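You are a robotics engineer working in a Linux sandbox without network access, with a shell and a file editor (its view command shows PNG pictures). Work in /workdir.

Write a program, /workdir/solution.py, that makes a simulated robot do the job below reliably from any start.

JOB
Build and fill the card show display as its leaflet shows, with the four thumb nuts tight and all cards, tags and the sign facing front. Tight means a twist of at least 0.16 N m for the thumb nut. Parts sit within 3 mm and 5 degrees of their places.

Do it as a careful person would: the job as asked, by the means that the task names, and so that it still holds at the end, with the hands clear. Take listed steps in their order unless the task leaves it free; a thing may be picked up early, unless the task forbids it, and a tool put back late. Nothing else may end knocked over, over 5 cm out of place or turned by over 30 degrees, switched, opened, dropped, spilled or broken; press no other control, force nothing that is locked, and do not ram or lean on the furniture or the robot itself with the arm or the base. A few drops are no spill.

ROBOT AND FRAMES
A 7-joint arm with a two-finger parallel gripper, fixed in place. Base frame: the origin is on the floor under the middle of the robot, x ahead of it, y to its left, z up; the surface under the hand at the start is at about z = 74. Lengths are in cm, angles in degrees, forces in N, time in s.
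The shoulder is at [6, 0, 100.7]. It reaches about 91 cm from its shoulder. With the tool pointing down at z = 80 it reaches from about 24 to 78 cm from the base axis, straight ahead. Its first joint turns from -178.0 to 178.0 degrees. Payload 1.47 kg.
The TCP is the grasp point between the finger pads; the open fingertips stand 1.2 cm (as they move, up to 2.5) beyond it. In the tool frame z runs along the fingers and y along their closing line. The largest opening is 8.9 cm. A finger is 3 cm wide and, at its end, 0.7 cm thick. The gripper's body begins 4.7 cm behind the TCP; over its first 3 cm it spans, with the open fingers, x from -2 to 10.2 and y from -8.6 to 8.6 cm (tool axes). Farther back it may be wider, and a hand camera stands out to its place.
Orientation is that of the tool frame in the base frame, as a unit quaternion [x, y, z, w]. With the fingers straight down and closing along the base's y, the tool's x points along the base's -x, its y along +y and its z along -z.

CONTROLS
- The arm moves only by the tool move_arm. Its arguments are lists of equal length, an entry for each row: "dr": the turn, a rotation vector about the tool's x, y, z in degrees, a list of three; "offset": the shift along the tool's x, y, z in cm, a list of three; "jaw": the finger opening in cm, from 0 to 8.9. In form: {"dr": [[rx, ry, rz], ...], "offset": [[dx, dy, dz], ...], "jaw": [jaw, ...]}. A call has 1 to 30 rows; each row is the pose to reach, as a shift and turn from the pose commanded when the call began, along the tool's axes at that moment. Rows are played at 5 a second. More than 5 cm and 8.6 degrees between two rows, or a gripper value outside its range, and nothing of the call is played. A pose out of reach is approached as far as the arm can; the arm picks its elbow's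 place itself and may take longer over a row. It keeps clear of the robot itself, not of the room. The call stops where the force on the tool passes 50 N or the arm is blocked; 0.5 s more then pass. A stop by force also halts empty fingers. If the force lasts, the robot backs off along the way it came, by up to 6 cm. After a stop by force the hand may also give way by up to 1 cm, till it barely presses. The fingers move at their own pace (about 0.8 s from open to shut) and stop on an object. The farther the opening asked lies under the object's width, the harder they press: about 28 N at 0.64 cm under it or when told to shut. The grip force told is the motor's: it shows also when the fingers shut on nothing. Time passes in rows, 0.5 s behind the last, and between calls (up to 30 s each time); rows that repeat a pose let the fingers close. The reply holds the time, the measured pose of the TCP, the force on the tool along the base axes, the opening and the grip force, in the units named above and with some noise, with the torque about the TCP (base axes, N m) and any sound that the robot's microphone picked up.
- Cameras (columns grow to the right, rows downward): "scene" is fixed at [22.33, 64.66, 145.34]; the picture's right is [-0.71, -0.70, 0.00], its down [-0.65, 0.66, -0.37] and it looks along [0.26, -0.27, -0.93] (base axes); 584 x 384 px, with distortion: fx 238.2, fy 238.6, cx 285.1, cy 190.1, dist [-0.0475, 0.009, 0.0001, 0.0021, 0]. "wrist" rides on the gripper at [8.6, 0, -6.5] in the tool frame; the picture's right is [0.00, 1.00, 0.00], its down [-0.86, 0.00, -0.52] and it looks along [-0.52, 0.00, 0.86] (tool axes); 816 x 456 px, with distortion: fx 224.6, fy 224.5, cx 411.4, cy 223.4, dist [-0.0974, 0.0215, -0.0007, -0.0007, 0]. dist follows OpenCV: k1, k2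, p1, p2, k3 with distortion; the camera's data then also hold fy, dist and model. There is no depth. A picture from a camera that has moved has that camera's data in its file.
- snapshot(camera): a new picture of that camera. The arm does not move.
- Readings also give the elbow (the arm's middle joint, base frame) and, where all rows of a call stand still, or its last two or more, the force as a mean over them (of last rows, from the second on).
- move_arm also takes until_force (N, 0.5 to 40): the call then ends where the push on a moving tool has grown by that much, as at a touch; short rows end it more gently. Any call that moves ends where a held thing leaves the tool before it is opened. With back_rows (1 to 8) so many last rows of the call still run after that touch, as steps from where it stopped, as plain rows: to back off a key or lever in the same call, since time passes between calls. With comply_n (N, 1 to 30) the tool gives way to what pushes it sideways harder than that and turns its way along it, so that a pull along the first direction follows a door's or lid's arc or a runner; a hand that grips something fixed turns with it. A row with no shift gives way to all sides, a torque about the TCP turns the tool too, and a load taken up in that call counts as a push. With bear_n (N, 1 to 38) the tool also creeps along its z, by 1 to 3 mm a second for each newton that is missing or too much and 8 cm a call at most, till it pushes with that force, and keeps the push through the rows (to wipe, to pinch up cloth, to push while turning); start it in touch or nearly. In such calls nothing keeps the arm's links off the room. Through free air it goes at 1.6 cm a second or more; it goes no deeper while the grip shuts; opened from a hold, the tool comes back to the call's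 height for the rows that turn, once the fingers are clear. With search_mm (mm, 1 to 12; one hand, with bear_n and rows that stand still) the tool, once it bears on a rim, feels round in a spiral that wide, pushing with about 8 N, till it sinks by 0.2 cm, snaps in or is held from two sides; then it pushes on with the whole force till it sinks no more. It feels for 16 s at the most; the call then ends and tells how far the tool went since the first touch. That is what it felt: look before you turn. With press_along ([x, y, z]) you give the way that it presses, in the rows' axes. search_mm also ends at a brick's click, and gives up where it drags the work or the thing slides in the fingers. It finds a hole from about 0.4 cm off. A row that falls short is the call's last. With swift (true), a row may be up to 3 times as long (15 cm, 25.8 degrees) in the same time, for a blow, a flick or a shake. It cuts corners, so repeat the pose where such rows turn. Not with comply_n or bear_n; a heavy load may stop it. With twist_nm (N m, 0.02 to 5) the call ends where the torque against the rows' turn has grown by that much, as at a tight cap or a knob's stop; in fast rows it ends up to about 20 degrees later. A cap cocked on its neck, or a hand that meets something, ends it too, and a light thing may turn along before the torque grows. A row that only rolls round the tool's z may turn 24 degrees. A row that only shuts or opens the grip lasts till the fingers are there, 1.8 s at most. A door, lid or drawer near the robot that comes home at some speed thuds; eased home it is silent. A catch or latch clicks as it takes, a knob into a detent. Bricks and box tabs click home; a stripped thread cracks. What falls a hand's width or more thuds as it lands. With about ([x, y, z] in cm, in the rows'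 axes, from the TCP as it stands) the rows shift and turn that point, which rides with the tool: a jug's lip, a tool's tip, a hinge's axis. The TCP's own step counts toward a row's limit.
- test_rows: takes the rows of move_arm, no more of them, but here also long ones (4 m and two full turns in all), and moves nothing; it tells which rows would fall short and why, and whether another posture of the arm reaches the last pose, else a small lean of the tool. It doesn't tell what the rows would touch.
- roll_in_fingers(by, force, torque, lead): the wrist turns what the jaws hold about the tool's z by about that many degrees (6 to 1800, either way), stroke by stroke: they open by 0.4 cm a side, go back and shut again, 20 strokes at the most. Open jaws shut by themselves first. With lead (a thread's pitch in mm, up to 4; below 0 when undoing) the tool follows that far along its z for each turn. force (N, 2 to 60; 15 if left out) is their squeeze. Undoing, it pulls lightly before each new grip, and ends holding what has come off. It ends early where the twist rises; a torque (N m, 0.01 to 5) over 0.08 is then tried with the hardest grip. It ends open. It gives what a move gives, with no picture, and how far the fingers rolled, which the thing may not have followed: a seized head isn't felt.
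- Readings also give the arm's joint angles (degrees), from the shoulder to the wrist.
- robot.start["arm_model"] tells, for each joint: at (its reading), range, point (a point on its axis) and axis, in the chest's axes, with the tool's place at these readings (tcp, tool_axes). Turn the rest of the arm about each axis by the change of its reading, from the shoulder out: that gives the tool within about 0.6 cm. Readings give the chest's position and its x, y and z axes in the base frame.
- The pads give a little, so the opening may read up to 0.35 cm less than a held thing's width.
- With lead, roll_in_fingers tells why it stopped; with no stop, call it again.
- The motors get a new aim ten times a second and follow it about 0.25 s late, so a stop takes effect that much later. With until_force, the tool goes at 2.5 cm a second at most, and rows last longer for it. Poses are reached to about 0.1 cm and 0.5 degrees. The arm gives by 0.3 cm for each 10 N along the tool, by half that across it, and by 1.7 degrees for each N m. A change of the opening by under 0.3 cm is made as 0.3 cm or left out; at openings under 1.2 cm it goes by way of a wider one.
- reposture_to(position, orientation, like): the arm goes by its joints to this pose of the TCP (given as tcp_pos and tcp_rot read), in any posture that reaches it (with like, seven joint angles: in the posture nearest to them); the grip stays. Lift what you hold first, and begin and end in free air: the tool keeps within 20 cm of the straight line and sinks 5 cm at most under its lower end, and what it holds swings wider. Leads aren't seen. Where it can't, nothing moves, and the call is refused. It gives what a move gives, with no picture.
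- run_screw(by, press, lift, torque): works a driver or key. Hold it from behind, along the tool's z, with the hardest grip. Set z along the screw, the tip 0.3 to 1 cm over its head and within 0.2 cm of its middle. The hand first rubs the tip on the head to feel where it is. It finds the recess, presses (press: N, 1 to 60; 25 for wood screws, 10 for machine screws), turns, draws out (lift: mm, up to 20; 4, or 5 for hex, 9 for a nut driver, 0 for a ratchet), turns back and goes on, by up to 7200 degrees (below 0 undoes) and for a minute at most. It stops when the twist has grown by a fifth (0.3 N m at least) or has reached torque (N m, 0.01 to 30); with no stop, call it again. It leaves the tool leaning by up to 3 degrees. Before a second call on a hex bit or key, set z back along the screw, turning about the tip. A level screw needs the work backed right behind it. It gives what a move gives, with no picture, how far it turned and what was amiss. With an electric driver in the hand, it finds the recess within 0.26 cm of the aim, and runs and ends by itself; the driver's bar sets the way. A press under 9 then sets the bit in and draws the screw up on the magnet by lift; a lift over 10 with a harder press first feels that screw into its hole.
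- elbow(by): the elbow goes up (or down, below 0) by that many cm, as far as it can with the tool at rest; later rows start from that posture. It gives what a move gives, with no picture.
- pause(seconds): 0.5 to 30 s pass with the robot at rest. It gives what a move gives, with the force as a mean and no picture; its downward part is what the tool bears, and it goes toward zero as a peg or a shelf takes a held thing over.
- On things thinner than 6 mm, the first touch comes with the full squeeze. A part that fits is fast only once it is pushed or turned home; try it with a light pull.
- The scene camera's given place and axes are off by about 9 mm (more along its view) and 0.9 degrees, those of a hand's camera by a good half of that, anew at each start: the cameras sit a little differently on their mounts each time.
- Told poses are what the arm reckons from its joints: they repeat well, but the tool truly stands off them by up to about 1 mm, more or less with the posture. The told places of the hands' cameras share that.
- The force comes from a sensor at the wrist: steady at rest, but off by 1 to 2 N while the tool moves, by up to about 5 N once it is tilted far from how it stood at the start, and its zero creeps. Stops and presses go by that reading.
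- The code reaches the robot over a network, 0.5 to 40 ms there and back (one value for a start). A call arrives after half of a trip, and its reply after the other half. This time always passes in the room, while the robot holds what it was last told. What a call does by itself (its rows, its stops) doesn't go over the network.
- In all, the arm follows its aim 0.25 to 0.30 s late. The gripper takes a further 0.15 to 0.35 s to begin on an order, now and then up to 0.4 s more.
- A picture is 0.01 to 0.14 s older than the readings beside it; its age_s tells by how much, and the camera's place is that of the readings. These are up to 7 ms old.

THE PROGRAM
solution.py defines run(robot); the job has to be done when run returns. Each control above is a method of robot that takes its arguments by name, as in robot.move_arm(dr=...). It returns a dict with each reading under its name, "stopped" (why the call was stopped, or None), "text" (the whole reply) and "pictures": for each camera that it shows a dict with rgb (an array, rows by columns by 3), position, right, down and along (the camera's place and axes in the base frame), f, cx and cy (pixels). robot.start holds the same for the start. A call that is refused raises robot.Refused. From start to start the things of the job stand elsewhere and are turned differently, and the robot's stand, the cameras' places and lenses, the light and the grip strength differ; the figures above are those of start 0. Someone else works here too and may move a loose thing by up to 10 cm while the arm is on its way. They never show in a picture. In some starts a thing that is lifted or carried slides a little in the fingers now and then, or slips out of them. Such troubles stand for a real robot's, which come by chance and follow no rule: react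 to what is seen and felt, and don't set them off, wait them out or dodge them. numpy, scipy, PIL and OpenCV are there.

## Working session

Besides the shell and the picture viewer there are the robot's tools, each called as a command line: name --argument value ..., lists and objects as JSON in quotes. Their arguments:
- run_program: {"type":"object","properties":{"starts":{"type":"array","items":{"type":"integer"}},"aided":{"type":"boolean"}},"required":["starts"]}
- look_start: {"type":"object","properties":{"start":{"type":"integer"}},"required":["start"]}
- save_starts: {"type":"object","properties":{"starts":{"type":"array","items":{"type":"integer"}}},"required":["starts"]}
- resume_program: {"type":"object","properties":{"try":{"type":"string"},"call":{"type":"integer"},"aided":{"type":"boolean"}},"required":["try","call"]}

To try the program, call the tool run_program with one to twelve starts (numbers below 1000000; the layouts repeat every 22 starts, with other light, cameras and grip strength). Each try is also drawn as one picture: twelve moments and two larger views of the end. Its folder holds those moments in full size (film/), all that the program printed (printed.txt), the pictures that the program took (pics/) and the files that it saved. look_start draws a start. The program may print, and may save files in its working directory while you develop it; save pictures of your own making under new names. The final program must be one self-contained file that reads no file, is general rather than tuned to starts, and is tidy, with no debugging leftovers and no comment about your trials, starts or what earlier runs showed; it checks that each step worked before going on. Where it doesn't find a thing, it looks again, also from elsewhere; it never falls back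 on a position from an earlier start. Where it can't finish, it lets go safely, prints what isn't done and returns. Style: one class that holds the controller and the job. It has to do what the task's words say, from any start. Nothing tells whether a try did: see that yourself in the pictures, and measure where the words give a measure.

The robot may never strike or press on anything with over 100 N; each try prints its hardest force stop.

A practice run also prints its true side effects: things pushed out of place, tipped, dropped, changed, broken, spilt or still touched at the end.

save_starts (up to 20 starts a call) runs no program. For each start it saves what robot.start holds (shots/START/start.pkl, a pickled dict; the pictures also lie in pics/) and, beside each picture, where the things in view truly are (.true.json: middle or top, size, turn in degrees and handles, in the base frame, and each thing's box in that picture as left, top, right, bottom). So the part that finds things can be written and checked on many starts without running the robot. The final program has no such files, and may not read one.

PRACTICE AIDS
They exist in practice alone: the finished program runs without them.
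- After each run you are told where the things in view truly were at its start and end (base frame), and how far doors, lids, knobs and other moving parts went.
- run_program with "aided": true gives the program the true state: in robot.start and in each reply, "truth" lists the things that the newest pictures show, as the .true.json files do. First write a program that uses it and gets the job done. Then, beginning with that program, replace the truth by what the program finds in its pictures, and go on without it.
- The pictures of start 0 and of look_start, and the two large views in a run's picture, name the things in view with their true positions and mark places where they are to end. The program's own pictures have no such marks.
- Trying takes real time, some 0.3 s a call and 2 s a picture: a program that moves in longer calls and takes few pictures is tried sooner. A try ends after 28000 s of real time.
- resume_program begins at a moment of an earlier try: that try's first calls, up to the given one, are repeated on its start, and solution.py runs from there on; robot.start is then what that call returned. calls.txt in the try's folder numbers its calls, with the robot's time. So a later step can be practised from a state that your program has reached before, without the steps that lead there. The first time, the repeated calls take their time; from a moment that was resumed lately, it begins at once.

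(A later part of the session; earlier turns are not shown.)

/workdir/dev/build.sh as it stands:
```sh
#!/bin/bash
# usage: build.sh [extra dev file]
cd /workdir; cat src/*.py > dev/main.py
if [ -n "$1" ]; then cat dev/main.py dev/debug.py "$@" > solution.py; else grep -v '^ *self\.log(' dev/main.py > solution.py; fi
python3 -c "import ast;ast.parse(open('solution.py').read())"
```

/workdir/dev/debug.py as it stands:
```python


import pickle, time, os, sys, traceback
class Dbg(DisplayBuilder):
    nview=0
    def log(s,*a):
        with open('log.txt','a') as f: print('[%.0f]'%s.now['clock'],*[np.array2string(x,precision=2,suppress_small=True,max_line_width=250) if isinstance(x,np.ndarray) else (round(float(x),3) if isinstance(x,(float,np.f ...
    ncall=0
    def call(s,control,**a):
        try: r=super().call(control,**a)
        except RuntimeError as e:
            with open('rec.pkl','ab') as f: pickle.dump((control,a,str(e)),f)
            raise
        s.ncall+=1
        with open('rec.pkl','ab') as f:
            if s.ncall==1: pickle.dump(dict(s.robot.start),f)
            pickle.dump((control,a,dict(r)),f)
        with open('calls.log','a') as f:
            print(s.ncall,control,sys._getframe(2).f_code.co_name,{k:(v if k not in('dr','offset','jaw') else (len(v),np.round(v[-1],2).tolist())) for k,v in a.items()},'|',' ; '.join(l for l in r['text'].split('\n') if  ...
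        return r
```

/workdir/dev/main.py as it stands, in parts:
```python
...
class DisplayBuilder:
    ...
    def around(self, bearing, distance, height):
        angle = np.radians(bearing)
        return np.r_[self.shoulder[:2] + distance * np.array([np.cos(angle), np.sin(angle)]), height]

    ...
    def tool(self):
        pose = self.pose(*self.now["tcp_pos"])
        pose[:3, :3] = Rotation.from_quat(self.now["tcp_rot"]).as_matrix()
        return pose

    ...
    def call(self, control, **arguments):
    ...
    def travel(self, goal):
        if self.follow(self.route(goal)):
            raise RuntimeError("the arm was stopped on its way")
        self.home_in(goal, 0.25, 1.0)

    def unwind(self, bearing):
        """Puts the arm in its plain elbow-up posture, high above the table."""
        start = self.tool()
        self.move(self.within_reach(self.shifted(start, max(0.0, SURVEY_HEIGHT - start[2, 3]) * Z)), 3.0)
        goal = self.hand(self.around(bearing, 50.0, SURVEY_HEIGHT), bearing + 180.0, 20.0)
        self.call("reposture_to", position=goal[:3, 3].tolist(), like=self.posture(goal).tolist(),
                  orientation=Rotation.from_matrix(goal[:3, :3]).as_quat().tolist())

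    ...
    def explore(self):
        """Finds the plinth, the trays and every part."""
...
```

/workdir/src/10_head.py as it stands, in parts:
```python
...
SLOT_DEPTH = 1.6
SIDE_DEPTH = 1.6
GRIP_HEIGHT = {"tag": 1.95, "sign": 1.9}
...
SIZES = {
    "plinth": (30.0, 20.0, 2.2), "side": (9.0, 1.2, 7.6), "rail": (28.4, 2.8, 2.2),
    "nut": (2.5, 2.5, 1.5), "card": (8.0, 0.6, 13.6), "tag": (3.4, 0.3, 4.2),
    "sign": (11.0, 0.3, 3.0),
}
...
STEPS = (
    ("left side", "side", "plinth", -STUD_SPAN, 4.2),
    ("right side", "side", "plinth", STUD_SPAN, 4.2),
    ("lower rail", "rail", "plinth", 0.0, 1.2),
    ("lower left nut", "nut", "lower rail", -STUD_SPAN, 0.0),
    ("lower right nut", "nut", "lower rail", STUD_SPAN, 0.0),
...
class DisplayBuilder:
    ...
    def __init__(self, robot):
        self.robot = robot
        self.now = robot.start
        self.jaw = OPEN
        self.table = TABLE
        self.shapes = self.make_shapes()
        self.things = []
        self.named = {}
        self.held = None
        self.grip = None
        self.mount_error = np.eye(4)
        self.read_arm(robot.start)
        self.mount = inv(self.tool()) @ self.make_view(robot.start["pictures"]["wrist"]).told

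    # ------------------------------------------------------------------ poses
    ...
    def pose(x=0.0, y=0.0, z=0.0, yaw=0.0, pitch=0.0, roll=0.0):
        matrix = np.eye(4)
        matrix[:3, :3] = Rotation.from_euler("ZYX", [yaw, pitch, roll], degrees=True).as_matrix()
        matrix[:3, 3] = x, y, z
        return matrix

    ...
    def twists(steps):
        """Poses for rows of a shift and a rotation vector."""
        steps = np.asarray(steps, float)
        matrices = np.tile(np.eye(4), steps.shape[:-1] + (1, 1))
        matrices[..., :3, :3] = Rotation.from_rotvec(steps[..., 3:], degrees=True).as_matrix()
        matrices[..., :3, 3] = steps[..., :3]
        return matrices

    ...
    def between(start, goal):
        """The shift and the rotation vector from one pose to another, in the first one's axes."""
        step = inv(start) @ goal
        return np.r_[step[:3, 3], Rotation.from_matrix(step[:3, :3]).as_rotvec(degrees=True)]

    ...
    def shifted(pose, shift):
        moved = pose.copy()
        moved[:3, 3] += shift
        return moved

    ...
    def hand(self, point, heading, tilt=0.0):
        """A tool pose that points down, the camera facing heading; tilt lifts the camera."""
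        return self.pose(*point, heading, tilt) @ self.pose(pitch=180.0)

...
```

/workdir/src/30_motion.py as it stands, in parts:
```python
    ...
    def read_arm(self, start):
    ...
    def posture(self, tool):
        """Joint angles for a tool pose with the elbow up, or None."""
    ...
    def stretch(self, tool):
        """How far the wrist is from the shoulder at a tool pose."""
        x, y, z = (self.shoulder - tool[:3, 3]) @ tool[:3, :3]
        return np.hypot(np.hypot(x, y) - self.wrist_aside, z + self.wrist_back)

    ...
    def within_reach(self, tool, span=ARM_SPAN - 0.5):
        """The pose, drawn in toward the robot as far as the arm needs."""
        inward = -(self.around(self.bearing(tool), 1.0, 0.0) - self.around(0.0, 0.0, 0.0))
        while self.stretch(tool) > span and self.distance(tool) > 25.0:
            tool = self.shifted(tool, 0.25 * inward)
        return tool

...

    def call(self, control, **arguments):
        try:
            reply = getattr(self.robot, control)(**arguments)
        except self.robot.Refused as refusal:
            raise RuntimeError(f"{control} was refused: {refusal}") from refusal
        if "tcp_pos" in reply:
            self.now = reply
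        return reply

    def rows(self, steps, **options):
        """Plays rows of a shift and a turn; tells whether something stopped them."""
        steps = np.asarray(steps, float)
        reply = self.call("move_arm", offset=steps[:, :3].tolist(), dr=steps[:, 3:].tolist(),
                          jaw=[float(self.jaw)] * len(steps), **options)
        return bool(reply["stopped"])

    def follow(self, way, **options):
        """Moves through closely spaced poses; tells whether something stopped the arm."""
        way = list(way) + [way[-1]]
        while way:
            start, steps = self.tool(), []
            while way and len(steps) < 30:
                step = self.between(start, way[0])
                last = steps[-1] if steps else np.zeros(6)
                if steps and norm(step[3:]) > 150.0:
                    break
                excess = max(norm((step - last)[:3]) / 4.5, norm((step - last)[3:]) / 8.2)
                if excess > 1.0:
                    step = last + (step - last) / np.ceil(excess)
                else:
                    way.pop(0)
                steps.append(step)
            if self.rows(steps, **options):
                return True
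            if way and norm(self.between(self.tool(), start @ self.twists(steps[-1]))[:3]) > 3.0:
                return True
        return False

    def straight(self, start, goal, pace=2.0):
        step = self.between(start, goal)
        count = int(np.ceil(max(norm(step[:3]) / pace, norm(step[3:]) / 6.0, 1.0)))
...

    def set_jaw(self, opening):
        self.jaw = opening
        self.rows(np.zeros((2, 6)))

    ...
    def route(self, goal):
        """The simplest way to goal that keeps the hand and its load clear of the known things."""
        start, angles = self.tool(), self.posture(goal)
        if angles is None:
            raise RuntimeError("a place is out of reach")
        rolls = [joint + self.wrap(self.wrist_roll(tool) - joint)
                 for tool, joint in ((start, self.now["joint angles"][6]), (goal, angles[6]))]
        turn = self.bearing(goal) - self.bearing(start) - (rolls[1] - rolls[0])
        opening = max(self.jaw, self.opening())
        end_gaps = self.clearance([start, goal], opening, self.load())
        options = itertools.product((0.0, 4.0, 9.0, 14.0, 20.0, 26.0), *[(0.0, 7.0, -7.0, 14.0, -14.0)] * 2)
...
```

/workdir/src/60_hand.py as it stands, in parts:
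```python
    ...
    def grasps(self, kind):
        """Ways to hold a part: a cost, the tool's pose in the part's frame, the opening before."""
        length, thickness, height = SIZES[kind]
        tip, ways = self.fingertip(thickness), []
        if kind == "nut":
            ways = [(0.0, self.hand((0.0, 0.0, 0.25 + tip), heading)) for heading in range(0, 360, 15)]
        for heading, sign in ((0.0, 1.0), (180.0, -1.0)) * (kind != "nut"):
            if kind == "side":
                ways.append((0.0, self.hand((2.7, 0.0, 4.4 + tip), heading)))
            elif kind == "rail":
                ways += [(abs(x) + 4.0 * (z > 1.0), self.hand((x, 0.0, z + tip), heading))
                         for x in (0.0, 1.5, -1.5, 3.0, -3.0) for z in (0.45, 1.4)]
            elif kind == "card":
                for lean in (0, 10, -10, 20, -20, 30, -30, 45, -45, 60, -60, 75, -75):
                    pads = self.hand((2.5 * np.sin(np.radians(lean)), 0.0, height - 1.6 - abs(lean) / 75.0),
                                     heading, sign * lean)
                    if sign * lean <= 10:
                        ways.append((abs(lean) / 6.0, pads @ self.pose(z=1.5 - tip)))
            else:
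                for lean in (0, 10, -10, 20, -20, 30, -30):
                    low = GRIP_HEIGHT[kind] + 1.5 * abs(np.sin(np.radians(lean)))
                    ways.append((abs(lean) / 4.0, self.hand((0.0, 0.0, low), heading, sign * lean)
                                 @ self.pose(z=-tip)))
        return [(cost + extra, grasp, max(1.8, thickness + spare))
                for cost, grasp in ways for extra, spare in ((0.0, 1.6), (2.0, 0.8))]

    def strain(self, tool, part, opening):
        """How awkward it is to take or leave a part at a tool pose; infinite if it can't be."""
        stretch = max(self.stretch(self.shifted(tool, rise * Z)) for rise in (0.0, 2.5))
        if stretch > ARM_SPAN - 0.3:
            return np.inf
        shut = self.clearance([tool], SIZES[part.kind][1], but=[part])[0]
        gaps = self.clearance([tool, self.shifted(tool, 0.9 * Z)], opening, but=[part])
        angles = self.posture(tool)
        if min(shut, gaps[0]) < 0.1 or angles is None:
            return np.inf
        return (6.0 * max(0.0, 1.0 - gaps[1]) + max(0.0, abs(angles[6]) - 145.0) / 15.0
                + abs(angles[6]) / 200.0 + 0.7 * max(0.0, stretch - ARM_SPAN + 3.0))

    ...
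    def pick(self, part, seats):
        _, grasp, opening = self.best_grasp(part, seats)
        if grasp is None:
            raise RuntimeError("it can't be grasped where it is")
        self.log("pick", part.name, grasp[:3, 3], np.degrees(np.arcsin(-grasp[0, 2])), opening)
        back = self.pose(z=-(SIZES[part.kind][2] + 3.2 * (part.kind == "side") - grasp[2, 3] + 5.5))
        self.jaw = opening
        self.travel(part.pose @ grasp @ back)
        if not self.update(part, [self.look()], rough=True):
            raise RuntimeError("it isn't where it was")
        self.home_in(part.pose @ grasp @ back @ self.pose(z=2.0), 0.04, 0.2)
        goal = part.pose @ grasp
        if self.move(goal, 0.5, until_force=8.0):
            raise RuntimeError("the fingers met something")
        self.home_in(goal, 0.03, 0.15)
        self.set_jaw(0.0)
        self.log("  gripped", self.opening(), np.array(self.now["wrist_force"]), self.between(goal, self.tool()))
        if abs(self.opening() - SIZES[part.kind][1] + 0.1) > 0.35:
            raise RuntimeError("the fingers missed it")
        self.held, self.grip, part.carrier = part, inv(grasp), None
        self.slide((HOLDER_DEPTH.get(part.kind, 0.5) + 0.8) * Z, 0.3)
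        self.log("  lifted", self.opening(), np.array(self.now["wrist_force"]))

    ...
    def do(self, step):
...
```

run_program --starts '[0]' --aided true

```text
start 0: the program ran to its end; ended at 122 s after 68 calls; force stops 0; side effects: none; picture: runs/008_start0/film.png
truly, at the start (base frame, cm): display plinth middle [40.2, 39.7, 75.1], turned -72.0 degrees; slotted rail middle [68.0, 17.6, 76.0], turned 45.0 degrees; slotted rail middle [71.0, 7.6, 75.8], turned 27.0 degrees; stepped side middle [58.7, 17.0, 80.3], turned -45.0 degrees; stepped side middle [68.6, 26.9, 80.3], turned -45.0 degrees; red card slab middle [17.7, 71.1, 81.7], turned -45.0 degrees; blue card slab middle [8.0, 61.3, 81.7], turned -45.0 degrees; yellow card slab middle [24.3, 77.6, 81.7], turned -45.0 degrees; green card slab middle [14.5, 67.8, 81.7], turned -45.0 degrees; purple card slab middle [21.0, 74.3, 81.7], turned -45.0 degrees; orange card slab middle [11.2, 64.6, 81.7], turned -45.0 degrees; white price tag middle [20.7, 57.1, 77.0], turned -45.0 degrees; pink price tag middle [25.0, 61.3, 77.0], turned -45.0 degrees; teal price tag middle [16.5, 52.8, 77.0], turned -45.0 degrees; display sign middle [30.5, 67.1, 76.4], turned -45.0 degrees; thumb nut middle [52.0, 19.4, 75.6], turned 135.0 degrees
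truly, at the end (base frame, cm): display plinth middle [40.2, 39.7, 75.1], turned -72.0 degrees; slotted rail middle [68.0, 17.6, 76.0], turned 45.0 degrees; slotted rail middle [71.0, 7.6, 75.8], turned 27.0 degrees; stepped side middle [40.3, 53.2, 80.2], turned -72.0 degrees; stepped side middle [68.6, 26.9, 80.3], turned -45.0 degrees; red card slab middle [17.7, 71.1, 81.7], turned -45.0 degrees; blue card slab middle [8.0, 61.3, 81.7], turned -45.0 degrees; yellow card slab middle [24.3, 77.6, 81.7], turned -45.0 degrees; green card slab middle [14.5, 67.8, 81.7], turned -45.0 degrees; purple card slab middle [21.0, 74.3, 81.7], turned -45.0 degrees; orange card slab middle [11.2, 64.6, 81.7], turned -45.0 degrees; white price tag middle [20.7, 57.1, 77.0], turned -45.0 degrees; pink price tag middle [25.0, 61.3, 77.0], turned -45.0 degrees; teal price tag middle [16.5, 52.8, 77.0], turned -45.0 degrees; display sign middle [30.5, 67.1, 76.4], turned -45.0 degrees; thumb nut middle [52.0, 19.4, 75.6], turned 135.0 degrees
ack (most recent call last):
  File "solution.py", line 1164, in run
    for st in STEPS[:4]: b.do(st)
                         ~~~~^^^^
  File "solution.py", line 1137, in do
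    self.pick(part, seats)
    ~~~~~~~~~^^^^^^^^^^^^^
  File "solution.py", line 1058, in pick
    self.travel(part.pose @ grasp @ back)
    ~~~~~~~~~~~^^^^^^^^^^^^^^^^^^^^^^^^^^
  File "solution.py", line 504, in travel
    if self.follow(self.route(goal)):
                   ~~~~~~~~~~^^^^^^
  File "solution.py", line 466, in route
    raise RuntimeError("a place is out of reach")
RuntimeError: a place is out of reach
```

```bash
cd /workdir; tail -n +16 runs/008_start0/log.txt | grep -v '^ ' | head -40; tail -n 28 runs/008_start0/calls.log | grep -v -e pause -e snapshot | sed -e 's/tcp_rot[^;]*;//' -e 's/joint angles.*//' -e "s/'offset'/o/;s/'dr'/r/;s/'jaw'/j/" | cut -c1-290
```

```text
[65] colours ['blue card', 'orange card', 'green card', 'red card', 'purple card', 'yellow card']
[65] colours ['teal tag', 'white tag', 'pink tag']
[79] stock side 0.766 [58.58 17.06 74.7 ] 
[79] stock side 0.81 [68.47 27.03 74.66] 
[79] loose rail [0.97 0.97 0.94 0.94 0.94 0.73 0.72 0.71 0.69 0.53 0.53 0.53]
[79] rail 0.972 [13.28 -4.88  0.75  4.15  5.94 71.66] [70.96  7.84 74.53]
[79] rail 0.944 [ 4.18  0.01  0.88 -0.3  -0.43 90.05] [67.92 17.71 74.66]
[79] loose nut [0.83 0.83 0.79 0.77 0.72 0.64 0.62 0.62 0.62 0.62 0.6  0.56]
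[79] nut 0.83 [-8.51  9.53  1.    0.04 -0.1  44.64] [65.58 33.4  74.79]
[79] nut 0.795 [-9.81 -2.92  0.98  0.04 -0.09 44.64] [55.91 25.46 74.78]
[79] nut 0.766 [-8.52  3.01  0.98  0.04 -0.09 44.64] [61.   28.77 74.78]
[79] nut 0.717 [ -8.45 -10.04   0.96   0.03  -0.09  44.64] [51.87 19.44 74.77]
[79] pick None [2.7  0.   6.89] 0.0 2.8
[85]   update side 0.873 [-0.14 -0.01  0.    0.01 -0.01 -0.28]
[98]   gripped 1.19 [0.3 0.2 0.5] [ 0.05  0.01 -0.03  0.12  0.06  0.01]
[100]   lifted 1.19 [ 0.3  0.2 -0.8]
[105]   watch 0.91 [-0.06 -0.03  0.02  0.09  0.17  0.22]
[105]   update plinth 0.902 [-0.    0.1  -0.04  0.    0.1   0.02]
[108]   watch 0.894 [-0.02  0.02 -0.01  0.08  0.27 -0.13]
[108]   update plinth 0.829 [ 0.04 -0.01  0.01 -0.03 -0.03  0.06]
[108]   miss [ 0.04  0.02 -0.01  0.03 -0.07  0.3 ]
[117]   down True 0.113 [0.  0.3 0.6] [-0.04 -0.02  0.01] stopped in row 19: the force on the tool changed by as much as was asked; the commanded pose now lies on the row's line, as far along as the tool got
[122]   update left side 0.923 [-0.12  0.04  0.01  0.06 -0.01 -0.1 ]
[122] pick None [2.7  0.   6.89] 0.0 2.8
[122] Traceback (most recent call last):
RuntimeError: a place is out of reach

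42 move_arm follow {o: (3, [-0.08, 0.11, 2.0]), r: (3, [-0.34, 0.47, 0.24]), j: (3, 2.8)} | clock: 85.8 ; tcp_pos: [60.45, 18.85, 88.99] ;  wrist_force: [0.2, 0.6, 0.4] ; moment: [-0.1, 0.03, 0.0] ; gripper_width: 2.84 ; finger_force: 0.0 ; 
43 move_arm follow {o: (2, [-0.01, -0.02, -0.01]), r: (2, [0.13, -0.07, -0.27]), j: (2, 2.8)} | clock: 86.8 ; tcp_pos: [60.45, 18.84, 88.98] ;  wrist_force: [0.2, 0.4, 0.5] ; moment: [-0.07, 0.03, 0.0] ; gripper_width: 2.84 ; finger_force: 0.2 ; 
44 move_arm follow {o: (2, [-0.0, -0.03, -0.02]), r: (2, [0.13, -0.07, 0.24]), j: (2, 2.8)} | clock: 87.7 ; tcp_pos: [60.41, 18.88, 88.99] ;  wrist_force: [0.0, 0.1, -0.1] ; moment: [-0.01, -0.01, 0.0] ; gripper_width: 2.84 ; finger_force: 0.2 ; 
45 move_arm follow {o: (16, [-0.01, 0.05, 7.4]), r: (16, [-0.12, -0.06, -0.01]), j: (16, 2.8), 'until_force': 8.0} | clock: 91.5 ; tcp_pos: [60.42, 18.89, 81.6] ;  wrist_force: [0.8, 0.3, 0.4] ; moment: [-0.04, 0.12, 0.0] ; gripper_width: 2.84 ; finger_force: 0.0 ; 
46 move_arm follow {o: (2, [-0.03, 0.01, 0.01]), r: (2, [-0.12, -0.06, -0.01]), j: (2, 2.8)} | clock: 92.4 ; tcp_pos: [60.43, 18.9, 81.63] ;  wrist_force: [0.4, 0.2, 0.3] ; moment: [-0.03, 0.06, 0.0] ; gripper_width: 2.84 ; finger_force: 0.0 ; 
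47 move_arm follow {o: (2, [-0.04, 0.01, 0.04]), r: (2, [-0.12, -0.06, -0.01]), j: (2, 2.8)} | clock: 93.3 ; tcp_pos: [60.37, 18.81, 81.64] ;  wrist_force: [0.7, 0.1, 0.3] ; moment: [-0.02, 0.1, 0.0] ; gripper_width: 2.84 ; finger_force: 0.0 ; 
48 move_arm follow {o: (2, [0.06, -0.01, 0.05]), r: (2, [-0.12, -0.06, -0.01]), j: (2, 2.8)} | clock: 94.2 ; tcp_pos: [60.46, 18.88, 81.53] ;  wrist_force: [0.9, 0.4, -0.1] ; moment: [-0.05, 0.12, 0.0] ; gripper_width: 2.84 ; finger_force: 0.1 ; 
49 move_arm follow {o: (2, [-0.05, -0.02, -0.06]), r: (2, [0.43, -0.2, -0.01]), j: (2, 2.8)} | clock: 95.2 ; tcp_pos: [60.39, 18.82, 81.53] ;  wrist_force: [0.3, 0.7, 0.1] ; moment: [-0.1, 0.04, 0.0] ; gripper_width: 2.84 ; finger_force: 0.0 ; 
50 move_arm follow {o: (2, [0.04, -0.02, -0.06]), r: (2, [-0.09, 0.46, -0.01]), j: (2, 2.8)} | clock: 96.1 ; tcp_pos: [60.38, 18.8, 81.64] ;  wrist_force: [0.0, 0.4, 0.8] ; moment: [-0.05, -0.01, 0.0] ; gripper_width: 2.84 ; finger_force: 0.0 ; 
51 move_arm set_jaw {o: (2, [0.0, 0.0, 0.0]), r: (2, [0.0, 0.0, 0.0]), j: (2, 0.0)} | clock: 97.7 ; tcp_pos: [60.45, 18.89, 81.62] ;  wrist_force: [0.3, 0.2, 0.5] ; mean force: [0.3, 0.31, 0.41] ; moment: [-0.05, 0.0, 0.0] ; gripper_width: 1.19 ; finger_force: 28.0 ; 
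52 move_arm slide {o: (8, [-0.0, -0.01, -2.0]), r: (8, [0.0, 0.0, 0.0]), j: (8, 0.0)} | clock: 99.8 ; tcp_pos: [60.36, 18.9, 83.68] ;  wrist_force: [0.3, 0.2, -0.8] ; moment: [-0.02, 0.03, 0.0] ; gripper_width: 1.19 ; finger_force: 28.5 ; 
53 move_arm follow {o: (20, [12.51, -37.43, -7.18]), r: (20, [-0.18, 0.02, 27.0]), j: (20, 0.0)} | clock: 104.3 ; tcp_pos: [42.57, 54.1, 90.93] ;  wrist_force: [0.5, -0.3, -1.1] ; moment: [0.05, 0.06, 0.0] ; gripper_width: 1.19 ; finger_force: 27.9 ; 
56 move_arm follow {o: (5, [0.12, 0.04, 6.73]), r: (5, [-0.13, -0.28, -0.34]), j: (5, 0.0)} | clock: 107.0 ; tcp_pos: [42.7, 54.1, 84.19] ;  wrist_force: [0.1, -0.3, -1.0] ; moment: [0.05, 0.0, -0.01] ; gripper_width: 1.19 ; finger_force: 27.7 ; 
59 move_arm follow {o: (2, [0.05, 0.02, 0.79]), r: (2, [0.03, -0.07, 0.3]), j: (2, 0.0)} | clock: 109.0 ; tcp_pos: [42.79, 54.05, 83.42] ;  wrist_force: [0.4, 0.6, -0.4] ; moment: [-0.08, 0.05, 0.0] ; gripper_width: 1.19 ; finger_force: 28.3 ; 
60 move_arm follow {o: (2, [-0.03, -0.06, 0.0]), r: (2, [-0.09, -0.09, -0.15]), j: (2, 0.0)} | clock: 109.9 ; tcp_pos: [42.72, 54.14, 83.39] ;  wrist_force: [0.0, 0.6, -0.6] ; moment: [-0.08, -0.01, 0.0] ; gripper_width: 1.19 ; finger_force: 27.7 ; 
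61 move_arm follow {o: (2, [0.0, 0.05, -0.03]), r: (2, [-0.07, -0.2, -0.26]), j: (2, 0.0)} | clock: 111.0 ; tcp_pos: [42.78, 54.09, 83.41] ;  wrist_force: [0.5, 0.3, -0.9] ; moment: [-0.04, 0.06, 0.0] ; gripper_width: 1.19 ; finger_force: 28.1 ; 
62 move_arm follow {o: (2, [-0.04, -0.02, -0.01]), r: (2, [0.31, 0.33, 0.19]), j: (2, 0.0)} | clock: 112.0 ; tcp_pos: [42.72, 54.13, 83.45] ;  wrist_force: [0.0, 0.2, -0.4] ; moment: [-0.02, -0.01, 0.0] ; gripper_width: 1.19 ; finger_force: 28.1 ; 
63 move_arm follow {o: (2, [0.01, 0.04, 0.03]), r: (2, [-0.08, -0.09, 0.3]), j: (2, 0.0)} | clock: 112.9 ; tcp_pos: [42.76, 54.04, 83.4] ;  wrist_force: [0.2, 0.1, -0.8] ; moment: [-0.01, 0.01, -0.01] ; gripper_width: 1.19 ; finger_force: 27.5 ; 
64 move_arm slide {o: (23, [0.01, -0.0, 2.6]), r: (23, [0.0, 0.0, 0.0]), j: (23, 0.0), 'until_force': 4.0} | clock: 117.3 ; tcp_pos: [42.69, 54.07, 81.53] ;  wrist_force: [0.0, 0.3, 0.6] ; moment: [-0.04, -0.02, 0.01] ; gripper_width: 1.19 ; finger_force: 27.6 ; 
65 move_arm set_jaw {o: (2, [0.0, 0.0, 0.0]), r: (2, [0.0, 0.0, 0.0]), j: (2, 2.2)} | clock: 118.6 ; tcp_pos: [42.69, 54.07, 81.53] ;  wrist_force: [0.0, 0.4, 0.5] ; mean force: [0.12, 0.19, 0.35] ; moment: [-0.05, 0.0, 0.01] ; gripper_width: 2.2 ; finger_force: 0.0 ; 
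66 move_arm follow {o: (9, [-0.03, -0.0, -7.0]), r: (9, [-0.0, -0.0, -0.0]), j: (9, 2.2)} | clock: 121.0 ; tcp_pos: [42.7, 54.05, 88.51] ;  wrist_force: [0.4, 0.4, 0.1] ; moment: [-0.06, 0.05, -0.01] ; gripper_width: 2.2 ; finger_force: 0.1 ; 
```

```bash
cd /workdir; cat > dev/r2.py <<'E'
def run(robot):
    b=Dbg(robot)
    b.unwind(25.0); b.jaw=3.0
    b.travel(b.hand(b.around(30,55,90),210.0)); b.call('pause',seconds=0.5)
    T0=b.tool(); C=np.eye(4)
    def go(tag,rows,**o):
        nonlocal C
        rows=np.array(rows,float).reshape(-1,6); b.rows(rows,**o); C=C@b.twists(rows[-1])
        b.log(tag,np.round(b.between(T0@C,b.tool()),2),np.array(b.now['joint angles']))
    z=[0]*6
    for i in range(5): go('zero2',[z,z])
    for i in range(3): b.call('pause',seconds=0.5); b.log('pause',np.round(b.between(T0@C,b.tool()),2))
    for i in range(3): go('zero8',[z]*8)
    for i in range(6): go('x.03',[[.03,0,0,0,0,0]]*2)
    for i in range(4): go('x-.03',[[-.03,0,0,0,0,0]]*2)
    for i in range(5): go('y.03',[[0,.03,0,0,0,0]]*2)
    for i in range(8): go('z.3',[[0,0,.1,0,0,0],[0,0,.2,0,0,0],[0,0,.3,0,0,0]])
    for i in range(5): go('z.3f',[[0,0,.1,0,0,0],[0,0,.2,0,0,0],[0,0,.3,0,0,0]],until_force=4.0)
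    for i in range(3):
        go('up',[[0,0,-1,0,0,0],[0,0,-2,0,0,0],[0,0,-2,0,0,0]]); go('dn',[[0,0,1,0,0,0],[0,0,2,0,0,0],[0,0,2,0,0,0]])
    print(robot.start['arm_model']['range'])
E
bash dev/build.sh dev/r2.py
```

```text
(no output)
```

run_program --starts '[0]' --aided true

```text
start 0: the program ran to its end; ended at 59 s after 49 calls; force stops 0; side effects: none; picture: runs/009_start0/film.png
truly, at the start (base frame, cm): display plinth middle [40.2, 39.7, 75.1], turned -72.0 degrees; slotted rail middle [68.0, 17.6, 76.0], turned 45.0 degrees; slotted rail middle [71.0, 7.6, 75.8], turned 27.0 degrees; stepped side middle [58.7, 17.0, 80.3], turned -45.0 degrees; stepped side middle [68.6, 26.9, 80.3], turned -45.0 degrees; red card slab middle [17.7, 71.1, 81.7], turned -45.0 degrees; blue card slab middle [8.0, 61.3, 81.7], turned -45.0 degrees; yellow card slab middle [24.3, 77.6, 81.7], turned -45.0 degrees; green card slab middle [14.5, 67.8, 81.7], turned -45.0 degrees; purple card slab middle [21.0, 74.3, 81.7], turned -45.0 degrees; orange card slab middle [11.2, 64.6, 81.7], turned -45.0 degrees; white price tag middle [20.7, 57.1, 77.0], turned -45.0 degrees; pink price tag middle [25.0, 61.3, 77.0], turned -45.0 degrees; teal price tag middle [16.5, 52.8, 77.0], turned -45.0 degrees; display sign middle [30.5, 67.1, 76.4], turned -45.0 degrees; thumb nut middle [52.0, 19.4, 75.6], turned 135.0 degrees
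truly, at the end (base frame, cm): display plinth middle [40.2, 39.7, 75.1], turned -72.0 degrees; slotted rail middle [68.0, 17.6, 76.0], turned 45.0 degrees; slotted rail middle [71.0, 7.6, 75.8], turned 27.0 degrees; stepped side middle [58.7, 17.0, 80.3], turned -45.0 degrees; stepped side middle [68.6, 26.9, 80.3], turned -45.0 degrees; red card slab middle [17.7, 71.1, 81.7], turned -45.0 degrees; blue card slab middle [8.0, 61.3, 81.7], turned -45.0 degrees; yellow card slab middle [24.3, 77.6, 81.7], turned -45.0 degrees; green card slab middle [14.5, 67.8, 81.7], turned -45.0 degrees; purple card slab middle [21.0, 74.3, 81.7], turned -45.0 degrees; orange card slab middle [11.2, 64.6, 81.7], turned -45.0 degrees; white price tag middle [20.7, 57.1, 77.0], turned -45.0 degrees; pink price tag middle [25.0, 61.3, 77.0], turned -45.0 degrees; teal price tag middle [16.5, 52.8, 77.0], turned -45.0 degrees; display sign middle [30.5, 67.1, 76.4], turned -45.0 degrees; thumb nut middle [52.0, 19.4, 75.6], turned 135.0 degrees
[[-175.0, 175.0], [-116.0, 118.0], [-175.0, 175.0], [-3.0, 181.0], [-175.0, 175.0], [-95.0, 178.0], [-175.0, 175.0]]
```

```bash
cd /workdir; cat runs/009_start0/log.txt
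```

```text
[10] zero2 [-0.  0.  0. -0. -0.  0.] [ 26.9  18.8   3.5 104.1  -1.6  57.1   0.9]
[11] zero2 [-0.  0.  0. -0. -0.  0.] [ 26.9  18.8   3.5 104.1  -1.6  57.1   0.9]
[12] zero2 [-0.  0.  0. -0. -0.  0.] [ 26.9  18.8   3.5 104.1  -1.6  57.1   0.9]
[13] zero2 [-0.  0.  0. -0. -0.  0.] [ 26.9  18.8   3.5 104.1  -1.6  57.1   0.9]
[14] zero2 [-0.  0.  0. -0. -0.  0.] [ 26.9  18.8   3.5 104.1  -1.6  57.1   0.9]
[15] pause [-0.  0.  0. -0. -0.  0.]
[16] pause [-0.  0.  0. -0. -0.  0.]
[17] pause [-0.  0.  0. -0. -0.  0.]
[19] zero8 [-0.  0.  0. -0. -0.  0.] [ 26.9  18.8   3.5 104.1  -1.6  57.1   0.9]
[21] zero8 [-0.  0.  0. -0. -0.  0.] [ 26.9  18.8   3.5 104.1  -1.6  57.1   0.9]
[23] zero8 [-0.  0.  0. -0. -0.  0.] [ 26.9  18.8   3.5 104.1  -1.6  57.1   0.9]
[24] x.03 [-0.03  0.    0.   -0.   -0.    0.  ] [ 26.9  18.8   3.5 104.1  -1.6  57.1   0.9]
[25] x.03 [-0.07  0.01  0.   -0.   -0.    0.  ] [ 26.9  18.8   3.5 104.1  -1.6  57.1   0.9]
[26] x.03 [-0.02 -0.03  0.02 -0.   -0.    0.  ] [ 27.   18.9   3.5 103.9  -1.6  57.1   1. ]
[27] x.03 [-0.05 -0.02  0.03 -0.   -0.    0.  ] [ 27.   18.9   3.5 103.9  -1.6  57.1   1. ]
[28] x.03 [-0.08 -0.02  0.03 -0.   -0.    0.  ] [ 27.   18.9   3.5 103.9  -1.6  57.1   1. ]
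[29] x.03 [-0.01 -0.05  0.03 -0.   -0.    0.  ] [ 27.   19.1   3.5 103.6  -1.6  57.2   1. ]
[30] x-.03 [ 0.01 -0.04  0.02 -0.   -0.    0.  ] [ 27.   19.1   3.5 103.6  -1.6  57.2   1. ]
[31] x-.03 [-0.04 -0.04  0.01 -0.   -0.    0.  ] [ 27.   18.9   3.5 103.9  -1.6  57.2   1. ]
[32] x-.03 [-0.01 -0.04  0.01 -0.   -0.    0.  ] [ 27.   19.    3.5 103.9  -1.6  57.2   1. ]
[33] x-.03 [ 0.02 -0.04  0.01 -0.   -0.    0.  ] [ 27.   18.9   3.5 103.9  -1.6  57.2   1. ]
[34] y.03 [ 0.02 -0.07  0.01 -0.   -0.    0.  ] [ 27.   18.9   3.5 103.9  -1.6  57.2   1. ]
[35] y.03 [ 0.02 -0.1   0.01 -0.   -0.    0.  ] [ 27.   18.9   3.5 103.9  -1.6  57.2   1. ]
[36] y.03 [-0.04  0.02  0.03 -0.   -0.    0.  ] [ 26.9  18.8   3.4 104.1  -1.6  57.1   0.8]
[36] y.03 [-0.04 -0.02  0.03 -0.   -0.    0.  ] [ 26.9  18.8   3.4 104.   -1.6  57.1   0.8]
[37] y.03 [-0.04 -0.05  0.03 -0.   -0.    0.  ] [ 26.9  18.8   3.4 104.   -1.6  57.1   0.8]
[38] z.3 [-0.06 -0.08  0.08 -0.08 -0.14 -0.  ] [ 26.9  19.1   3.4 104.3  -1.6  56.6   0.8]
[40] z.3 [-0.02 -0.06  0.   -0.   -0.    0.  ] [ 26.9  19.3   3.4 104.4  -1.6  56.3   0.9]
[41] z.3 [-0.04 -0.06  0.06 -0.   -0.    0.  ] [ 26.9  19.5   3.4 104.6  -1.6  55.8   0.9]
[42] z.3 [-0.01 -0.05  0.09 -0.   -0.    0.  ] [ 26.9  19.8   3.4 104.8  -1.7  55.4   0.9]
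[43] z.3 [-0.04 -0.05  0.04 -0.   -0.    0.  ] [ 26.8  19.9   3.4 105.1  -1.7  55.    0.9]
[44] z.3 [-0.03 -0.05  0.1  -0.08 -0.14 -0.  ] [ 26.8  20.2   3.4 105.3  -1.7  54.5   0.9]
[45] z.3 [ 0.01 -0.08  0.01 -0.   -0.    0.  ] [ 26.8  20.4   3.4 105.4  -1.7  54.1   0.9]
[46] z.3 [ 0.01 -0.06  0.08 -0.   -0.    0.  ] [ 26.8  20.7   3.4 105.6  -1.8  53.7   1. ]
[48] z.3f [-0.03 -0.08  0.03 -0.   -0.    0.  ] [ 26.8  20.8   3.4 105.8  -1.8  53.3   1. ]
[49] z.3f [-0.03 -0.07  0.11 -0.08 -0.14 -0.  ] [ 26.8  21.2   3.4 106.   -1.8  52.8   1. ]
[50] z.3f [-0.01 -0.08  0.04 -0.   -0.    0.  ] [ 26.8  21.4   3.4 106.2  -1.8  52.5   1. ]
[51] z.3f [ 0.02 -0.06  0.07 -0.   -0.    0.  ] [ 26.8  21.7   3.4 106.3  -1.9  52.    1. ]
[52] z.3f [-0.04 -0.07 -0.02 -0.   -0.    0.  ] [ 26.8  21.8   3.4 106.5  -1.9  51.6   1.1]
[53] up [-0.02 -0.07  0.09 -0.   -0.    0.  ] [ 26.7  20.2   3.6 105.4  -1.8  54.3   1. ]
[54] dn [ 0.01 -0.07  0.02 -0.   -0.    0.  ] [ 26.7  21.8   3.5 106.5  -1.9  51.6   1.1]
[56] up [-0.04 -0.05  0.05 -0.   -0.    0.  ] [ 26.6  20.2   3.7 105.4  -1.8  54.3   1. ]
[57] dn [-0.03 -0.05  0.07 -0.   -0.    0.  ] [ 26.6  21.8   3.6 106.6  -2.   51.5   1.1]
[58] up [-0.02 -0.06  0.04 -0.   -0.    0.  ] [ 26.5  20.2   3.8 105.4  -1.9  54.4   1. ]
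[59] dn [ 0.01 -0.05  0.02 -0.   -0.    0.  ] [ 26.5  21.8   3.7 106.5  -2.   51.6   1.1]
```

```bash
cd /workdir; python3 - <<'E'
p='src/30_motion.py'; s=open(p).read()
a=s.index('    def call('); b=s.index('    def set_jaw(')
s=s[:a]+'''    def call(self, control, **arguments):
        try:
            reply = getattr(self.robot, control)(**arguments)
        except self.robot.Refused as refusal:
            raise RuntimeError(f"{control} was refused: {refusal}") from refusal
        if "tcp_pos" in reply:
            self.now = reply
        if control not in ("move_arm", "pause", "snapshot"):
            self.aim = self.tool()
        return reply

    def rows(self, steps, **options):
        """Plays rows of a shift and a turn; tells whether something stopped them.

        The joints stick a little, so the commanded pose (aim) is reckoned from the rows and only
        drawn part of the way toward each reading.
        """
        steps = np.asarray(steps, float)
        reply = self.call("move_arm", offset=steps[:, :3].tolist(), dr=steps[:, 3:].tolist(),
                          jaw=[float(self.jaw)] * len(steps), **options)
        self.aim = self.aim @ self.twists(steps[-1])
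        lag = self.between(self.aim, self.tool())
        lost = reply["stopped"] or norm(lag[:3]) > 0.25 or norm(lag[3:]) > 1.0
        self.aim = self.aim @ self.twists(lag * (1.0 if lost else 0.35))
        return bool(reply["stopped"])

    def follow(self, way, **options):
        """Moves through closely spaced poses; tells whether something stopped the arm."""
        way = list(way) + [way[-1]]
        while way:
            start, steps = self.aim, []
            while way and len(steps) < 30:
                step = self.between(start, way[0])
                last = steps[-1] if steps else np.zeros(6)
                if steps and norm(step[3:]) > 150.0:
                    break
                excess = max(norm((step - last)[:3]) / 4.5, norm((step - last)[3:]) / 8.2)
                if excess > 1.0:
                    step = last + (step - last) / np.ceil(excess)
                else:
                    way.pop(0)
                steps.append(step)
            if self.rows(steps, **options):
                return True
            if way and norm(self.between(self.tool(), start @ self.twists(steps[-1]))[:3]) > 5.0:
                return True
        return False

    def straight(self, start, goal, pace=2.0):
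        step = self.between(start, goal)
        count = int(np.ceil(max(norm(step[:3]) / pace, norm(step[3:]) / 6.0, 1.0)))
        return list(start @ self.twists(np.outer(np.arange(1, count + 1) / count, step)))

    def move(self, goal, pace=2.0, **options):
        return self.follow(self.straight(self.aim, goal, pace), **options)

    def home_in(self, goal, shift=0.07, turn=0.35):
        """Moves a short way through free air, till the tool reads close to its goal."""
        for _ in range(4):
            miss = self.between(self.tool(), goal)
            if norm(miss[:3]) < shift and norm(miss[3:]) < turn:
                return
            if self.move(goal):
                raise RuntimeError("the hand met something")
        if norm(self.between(self.tool(), goal)[:3]) > 0.4:
            raise RuntimeError("the arm doesn't reach its goal")

    def slide(self, shift, pace, **options):
        return self.move(self.shifted(self.aim, shift), pace, **options)

'''+s[b:]
s=s.replace("start, angles = self.tool(), self.posture(goal)","start, angles = self.aim, self.posture(goal)")
open(p,'w').write(s)
p='src/10_head.py'; s=open(p).read()
s=s.replace("        self.read_arm(robot.start)\n","        self.read_arm(robot.start)\n        self.aim = self.tool()\n").replace("SIDE_DEPTH = 1.6","SIDE_DEPTH = 1.4")
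open(p,'w').write(s)
p='src/60_hand.py'; s=open(p).read()
s=s.replace('''                ways.append((0.0, self.hand((2.7, 0.0, 4.4 + tip), heading)))
''','''                ways += [(abs(lean) / 5.0, self.hand((2.7, 0.0, 5.9), heading, sign * lean) @ self.pose(z=1.5 - tip))
                         for lean in (0, 10, -10, 20, -20)]
''')
s=s.replace("max(self.stretch(self.shifted(tool, rise * Z)) for rise in (0.0, 2.5))","max(self.stretch(self.shifted(tool, 2.5 * Z)), self.stretch(tool @ self.pose(z=-4.0)))")
s=s.replace("self.travel(part.pose @ grasp @ back)","self.travel(self.within_reach(part.pose @ grasp @ back))")
s=s.replace('''        self.home_in(part.pose @ grasp @ back @ self.pose(z=2.0), 0.04, 0.2)
        goal = part.pose @ grasp
''','''        goal = part.pose @ grasp
        self.travel(goal @ self.pose(z=-(SIZES[part.kind][2] - grasp[2, 3] + 3.3)))
''')
s=s.replace("self.home_in(goal, 0.03, 0.15)","self.home_in(goal)")
s=s.replace("self.held, self.grip, part.carrier = part, inv(grasp), None","""grip = inv(self.tool()) @ part.pose
        slip = self.between(np.eye(4), grip @ grasp) * [1.0, 0.0, 1.0, 0.0, 1.0, 0.0]
        self.held, self.grip, part.carrier = part, self.twists(slip) @ inv(grasp), None""")
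open(p,'w').write(s)
E
cat > dev/r1.py <<'E'
def run(robot):
    b=Dbg(robot)
    try:
        b.explore()
        for st in STEPS[:4]: b.do(st)
    except Exception: b.log(traceback.format_exc()); print(traceback.format_exc()[-200:])
E
cat > dev/cl.sh <<'E'
#!/bin/bash
# cl.sh run from to
sed -n "$2,$3p" /workdir/runs/$1/calls.log | grep -v -e ' pause ' -e ' snapshot ' | sed -e 's/tcp_rot[^;]*;//' -e 's/joint angles[^;]*//' -e "s/'offset'/o/;s/'dr'/r/;s/'jaw'/j/;s/move_arm //;s/wrist_force/F/;s/moment/M/;s/gripper_width/w/;s/finger_force/ff/;s/tcp_pos/p/;s/clock/t/" | cut -c1-${4:-420}
E
bash dev/build.sh dev/r1.py
```

```text
(no output)
```

run_program --starts '[0]' --aided true

```text
start 0: the program ran to its end; ended at 389 s after 131 calls; force stops 0; side effects: none; picture: runs/010_start0/film.png
truly, at the start (base frame, cm): display plinth middle [40.2, 39.7, 75.1], turned -72.0 degrees; slotted rail middle [68.0, 17.6, 76.0], turned 45.0 degrees; slotted rail middle [71.0, 7.6, 75.8], turned 27.0 degrees; stepped side middle [58.7, 17.0, 80.3], turned -45.0 degrees; stepped side middle [68.6, 26.9, 80.3], turned -45.0 degrees; red card slab middle [17.7, 71.1, 81.7], turned -45.0 degrees; blue card slab middle [8.0, 61.3, 81.7], turned -45.0 degrees; yellow card slab middle [24.3, 77.6, 81.7], turned -45.0 degrees; green card slab middle [14.5, 67.8, 81.7], turned -45.0 degrees; purple card slab middle [21.0, 74.3, 81.7], turned -45.0 degrees; orange card slab middle [11.2, 64.6, 81.7], turned -45.0 degrees; white price tag middle [20.7, 57.1, 77.0], turned -45.0 degrees; pink price tag middle [25.0, 61.3, 77.0], turned -45.0 degrees; teal price tag middle [16.5, 52.8, 77.0], turned -45.0 degrees; display sign middle [30.5, 67.1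, 76.4], turned -45.0 degrees; thumb nut middle [52.0, 19.4, 75.6], turned 135.0 degrees
truly, at the end (base frame, cm): display plinth middle [40.2, 39.7, 75.1], turned -72.0 degrees; slotted rail middle [68.0, 17.6, 76.0], turned 45.0 degrees; slotted rail middle [41.4, 40.2, 79.5], turned 108.0 degrees; stepped side middle [40.2, 53.2, 80.2], turned -72.0 degrees; stepped side middle [48.2, 28.9, 80.2], turned -72.0 degrees; red card slab middle [17.7, 71.1, 81.7], turned -45.0 degrees; blue card slab middle [8.0, 61.3, 81.7], turned -45.0 degrees; yellow card slab middle [24.3, 77.6, 81.7], turned -45.0 degrees; green card slab middle [14.5, 67.8, 81.7], turned -45.0 degrees; purple card slab middle [21.0, 74.3, 81.7], turned -45.0 degrees; orange card slab middle [11.2, 64.6, 81.7], turned -45.0 degrees; white price tag middle [20.7, 57.1, 77.0], turned -45.0 degrees; pink price tag middle [25.0, 61.3, 77.0], turned -45.0 degrees; teal price tag middle [16.5, 52.8, 77.0], turned -45.0 degrees; display sign middle [30.5, 67.1, 76.4], turned -45.0 degrees; thumb nut middle [37.3, 52.3, 81.3], turned 158.0 degrees
```

```bash
cd /workdir; sed -n '/pick/,$p' runs/010_start0/log.txt | cut -c1-400
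```

```text
[78] pick None [ 2.7  -0.    6.89] 0.0 2.8
[84]   update side 0.818 [-0.12  0.04  0.01  0.01 -0.01 -0.26]
[90]   gripped 1.19 [0.8 0.6 0.2] [-0.03  0.01  0.04  0.27 -0.11  0.3 ]
[92]   lifted 1.19 [ 0.4  0.  -0.7]
[97]   watch 0.955 [-0.02 -0.    0.    0.23  0.35  0.25]
[97]   update plinth 0.948 [-0.01  0.1  -0.06 -0.01  0.11  0.05]
[100]   watch 0.939 [-0.03 -0.01 -0.01  0.07  0.05 -0.12]
[100]   update plinth 0.881 [ 0.05 -0.04  0.03 -0.03 -0.03  0.05]
[100]   miss [ 0.04  0.01 -0.04  0.04 -0.1   0.11]
[107]   down True -0.017 [1.  0.5 0.2] [-0.02  0.15 -0.05] stopped in row 19: the force on the tool changed by as much as was asked; the commanded pose now lies on the row's line, as far along as the tool got
[112]   update left side 0.894 [-0.03  0.01  0.    0.06  0.    0.15]
[112] pick None [2.53 0.   6.88] -10.0 2.8
[116]   update side 0.697 [-0.01 -0.03  0.01  0.02 -0.    0.25]
[122]   gripped 1.19 [0.1 0.1 0. ] [-0.03  0.01  0.    0.03 -0.19 -0.06]
[124]   lifted 1.19 [ 0.3 -0.1 -0.5]
[128]   watch 0.743 [-0.1  -0.   -0.03  0.06  0.21  0.41]
[128]   update plinth 0.92 [-0.03 -0.12  0.06  0.01  0.06 -0.17]
[131]   watch 0.812 [-0.03 -0.   -0.02 -0.01  0.11 -0.02]
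[131]   update plinth 0.938 [ 0.02 -0.05  0.01 -0.    0.04  0.06]
[131]   miss [-0.    0.08 -0.01 -0.05 -0.03  0.18]
[139]   down True -0.011 [ 0.1 -0.1  0.4] [-0.01  0.   -0.01] stopped in row 19: the force on the tool changed by as much as was asked; the commanded pose now lies on the row's line, as far along as the tool got
[144]   update right side 0.836 [-0.04  0.03  0.01  0.03  0.    0.34]
[144] pick None [0.   0.   2.93] 0.0 4.4
[149]   update rail 0.951 [-0.3   0.06 -0.03  1.57  0.09 -0.12]
[158]   gripped 2.81 [ 0.1  0.7 -0.1] [0.03 0.02 0.01 0.06 0.31 0.06]
[160]   lifted 2.81 [-0.2  0.3 -1.3]
[166]   watch 0.697 [ 0.21 -0.04 -0.07 -0.05  0.23 -0.11]
[166]   update plinth 0.974 [-0.01  0.08 -0.02  0.   -0.02 -0.08]
[169]   watch 0.694 [ 0.01  0.   -0.03 -0.05 -0.02  0.14]
[169]   update left side 0.3 [ 0.3  0.   0.  -0.  -0.   2. ]
[169]   update right side 0.0 [ 0.3   0.    0.    0.    0.   -1.95]
[169]   miss [0.03 0.05 0.03 0.01 0.16 0.09]
[178]   down True -0.017 [0.6 0.2 0.1] [0.   0.14 0.  ] stopped in row 2: the force on the tool changed by as much as was asked; the commanded pose now lies on the row's line, as far along as the tool got
[182]   update lower rail 0.938 [ 0.1  -0.02  0.   -0.   -0.03  0.28]
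[182] pick None [0.   0.   2.74] 0.0 4.1
[189]   update nut 0.79 [-0.02  0.07 -0.01  0.   -0.   -0.  ]
[194]   gripped 2.32 [0.2 0.4 0.2] [-0.02  0.03 -0.    0.02 -0.11  0.18]
[195]   lifted 2.32 [ 0.   0.3 -0.1]
[202]   watch 0.795 [-0.01  0.01  0.02  0.    0.07  0.  ]
[202]   update plinth 0.887 [-0.03  0.11 -0.07 -0.02 -0.    0.14]
[204]   watch 0.795 [ 0.01 -0.04 -0.06 -0.01 -0.04 -0.  ]
[204]   update lower rail 0.932 [-0.1   0.06 -0.   -0.03 -0.01  0.01]
[204]   update left side 0.616 [ 0.04  0.   -0.01  0.    0.04 -0.41]
[204]   miss [ 0.07  0.08  0.03 -0.05 -0.04  0.16]
[210]   down True 1.01 [0.3 0.2 0.5] [-0.04  0.03 -0.01] stopped in row 8: the force on the tool changed by as much as was asked; the commanded pose now lies on the row's line, as far along as the tool got
[227]   search 0.52 [-0.1  -0.16 -0.52 -0.04 -0.27  0.51] clock: 227.1 None
[292]   roll clock: 292.0
tcp_pos: [37.25, 52.43, 83.77]
tcp_rot: [-0.496, 0.868, 0.001, -0.004]
wrist_force: [0.1, 0.6, -0.1]
mean force: [0.1, 0.4, -0.09]
moment: [-0.08, 0.01, 0.0]
gripper_width: 3.51
finger_force: 0.0
joint angles: [68.7, 35.5, -12.1, 89.8, 8.8, 55.9, 174.4]
elbow: [14.7, 19.4, 121.59]
chest position: [0.01, -0.01, 100.68]
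chest axes: [[1.0, 0.0, 0.0], [0.0, 1.0, 0.0], [0.0, 0.0, 1.0]]
fingers rolled: 1080.0
strokes: 7 0.57
[353]   roll clock: 352.7
tcp_pos: [37.43, 52.33, 83.72]
tcp_rot: [-0.493, 0.87, 0.002, -0.004]
wrist_force: [-0.2, 0.4, -0.4]
mean force: [-0.37, 0.48, -0.62]
moment: [-0.05, -0.03, 0.0]
gripper_width: 3.51
finger_force: 0.1
joint angles: [69.0, 35.6, -12.8, 89.9, 9.4, 55.9, 174.1]
elbow: [14.71, 19.41, 121.48]
chest position: [0.01, -0.01, 100.68]
chest axes: [[1.0, 0.0, 0.0], [0.0, 1.0, 0.0], [0.0, 0.0, 1.0]]
fingers rolled: 900.0
strokes: 6 0.52
[386]   roll clock: 385.5
tcp_pos: [37.29, 52.36, 83.68]
tcp_rot: [0.921, 0.388, -0.007, 0.001]
wrist_force: [0.4, 1.1, -0.5]
mean force: [0.39, 0.9, -0.42]
moment: [-0.17, 0.05, -0.01]
gripper_width: 3.57
finger_force: 0.1
joint angles: [45.1, 36.5, 17.6, 89.4, -12.0, 56.7, 20.6]
elbow: [19.98, 16.3, 121.3]
chest position: [0.01, -0.01, 100.68]
chest axes: [[1.0, 0.0, 0.0], [0.0, 1.0, 0.0], [0.0, 0.0, 1.0]]
fingers rolled: 183.0
strokes: 4
stopped: the twist at the wrist rose to the torque asked for 0.48
[389]   update lower left nut 0.778 [-0.09  0.01 -0.   -0.    0.    0.  ]
```

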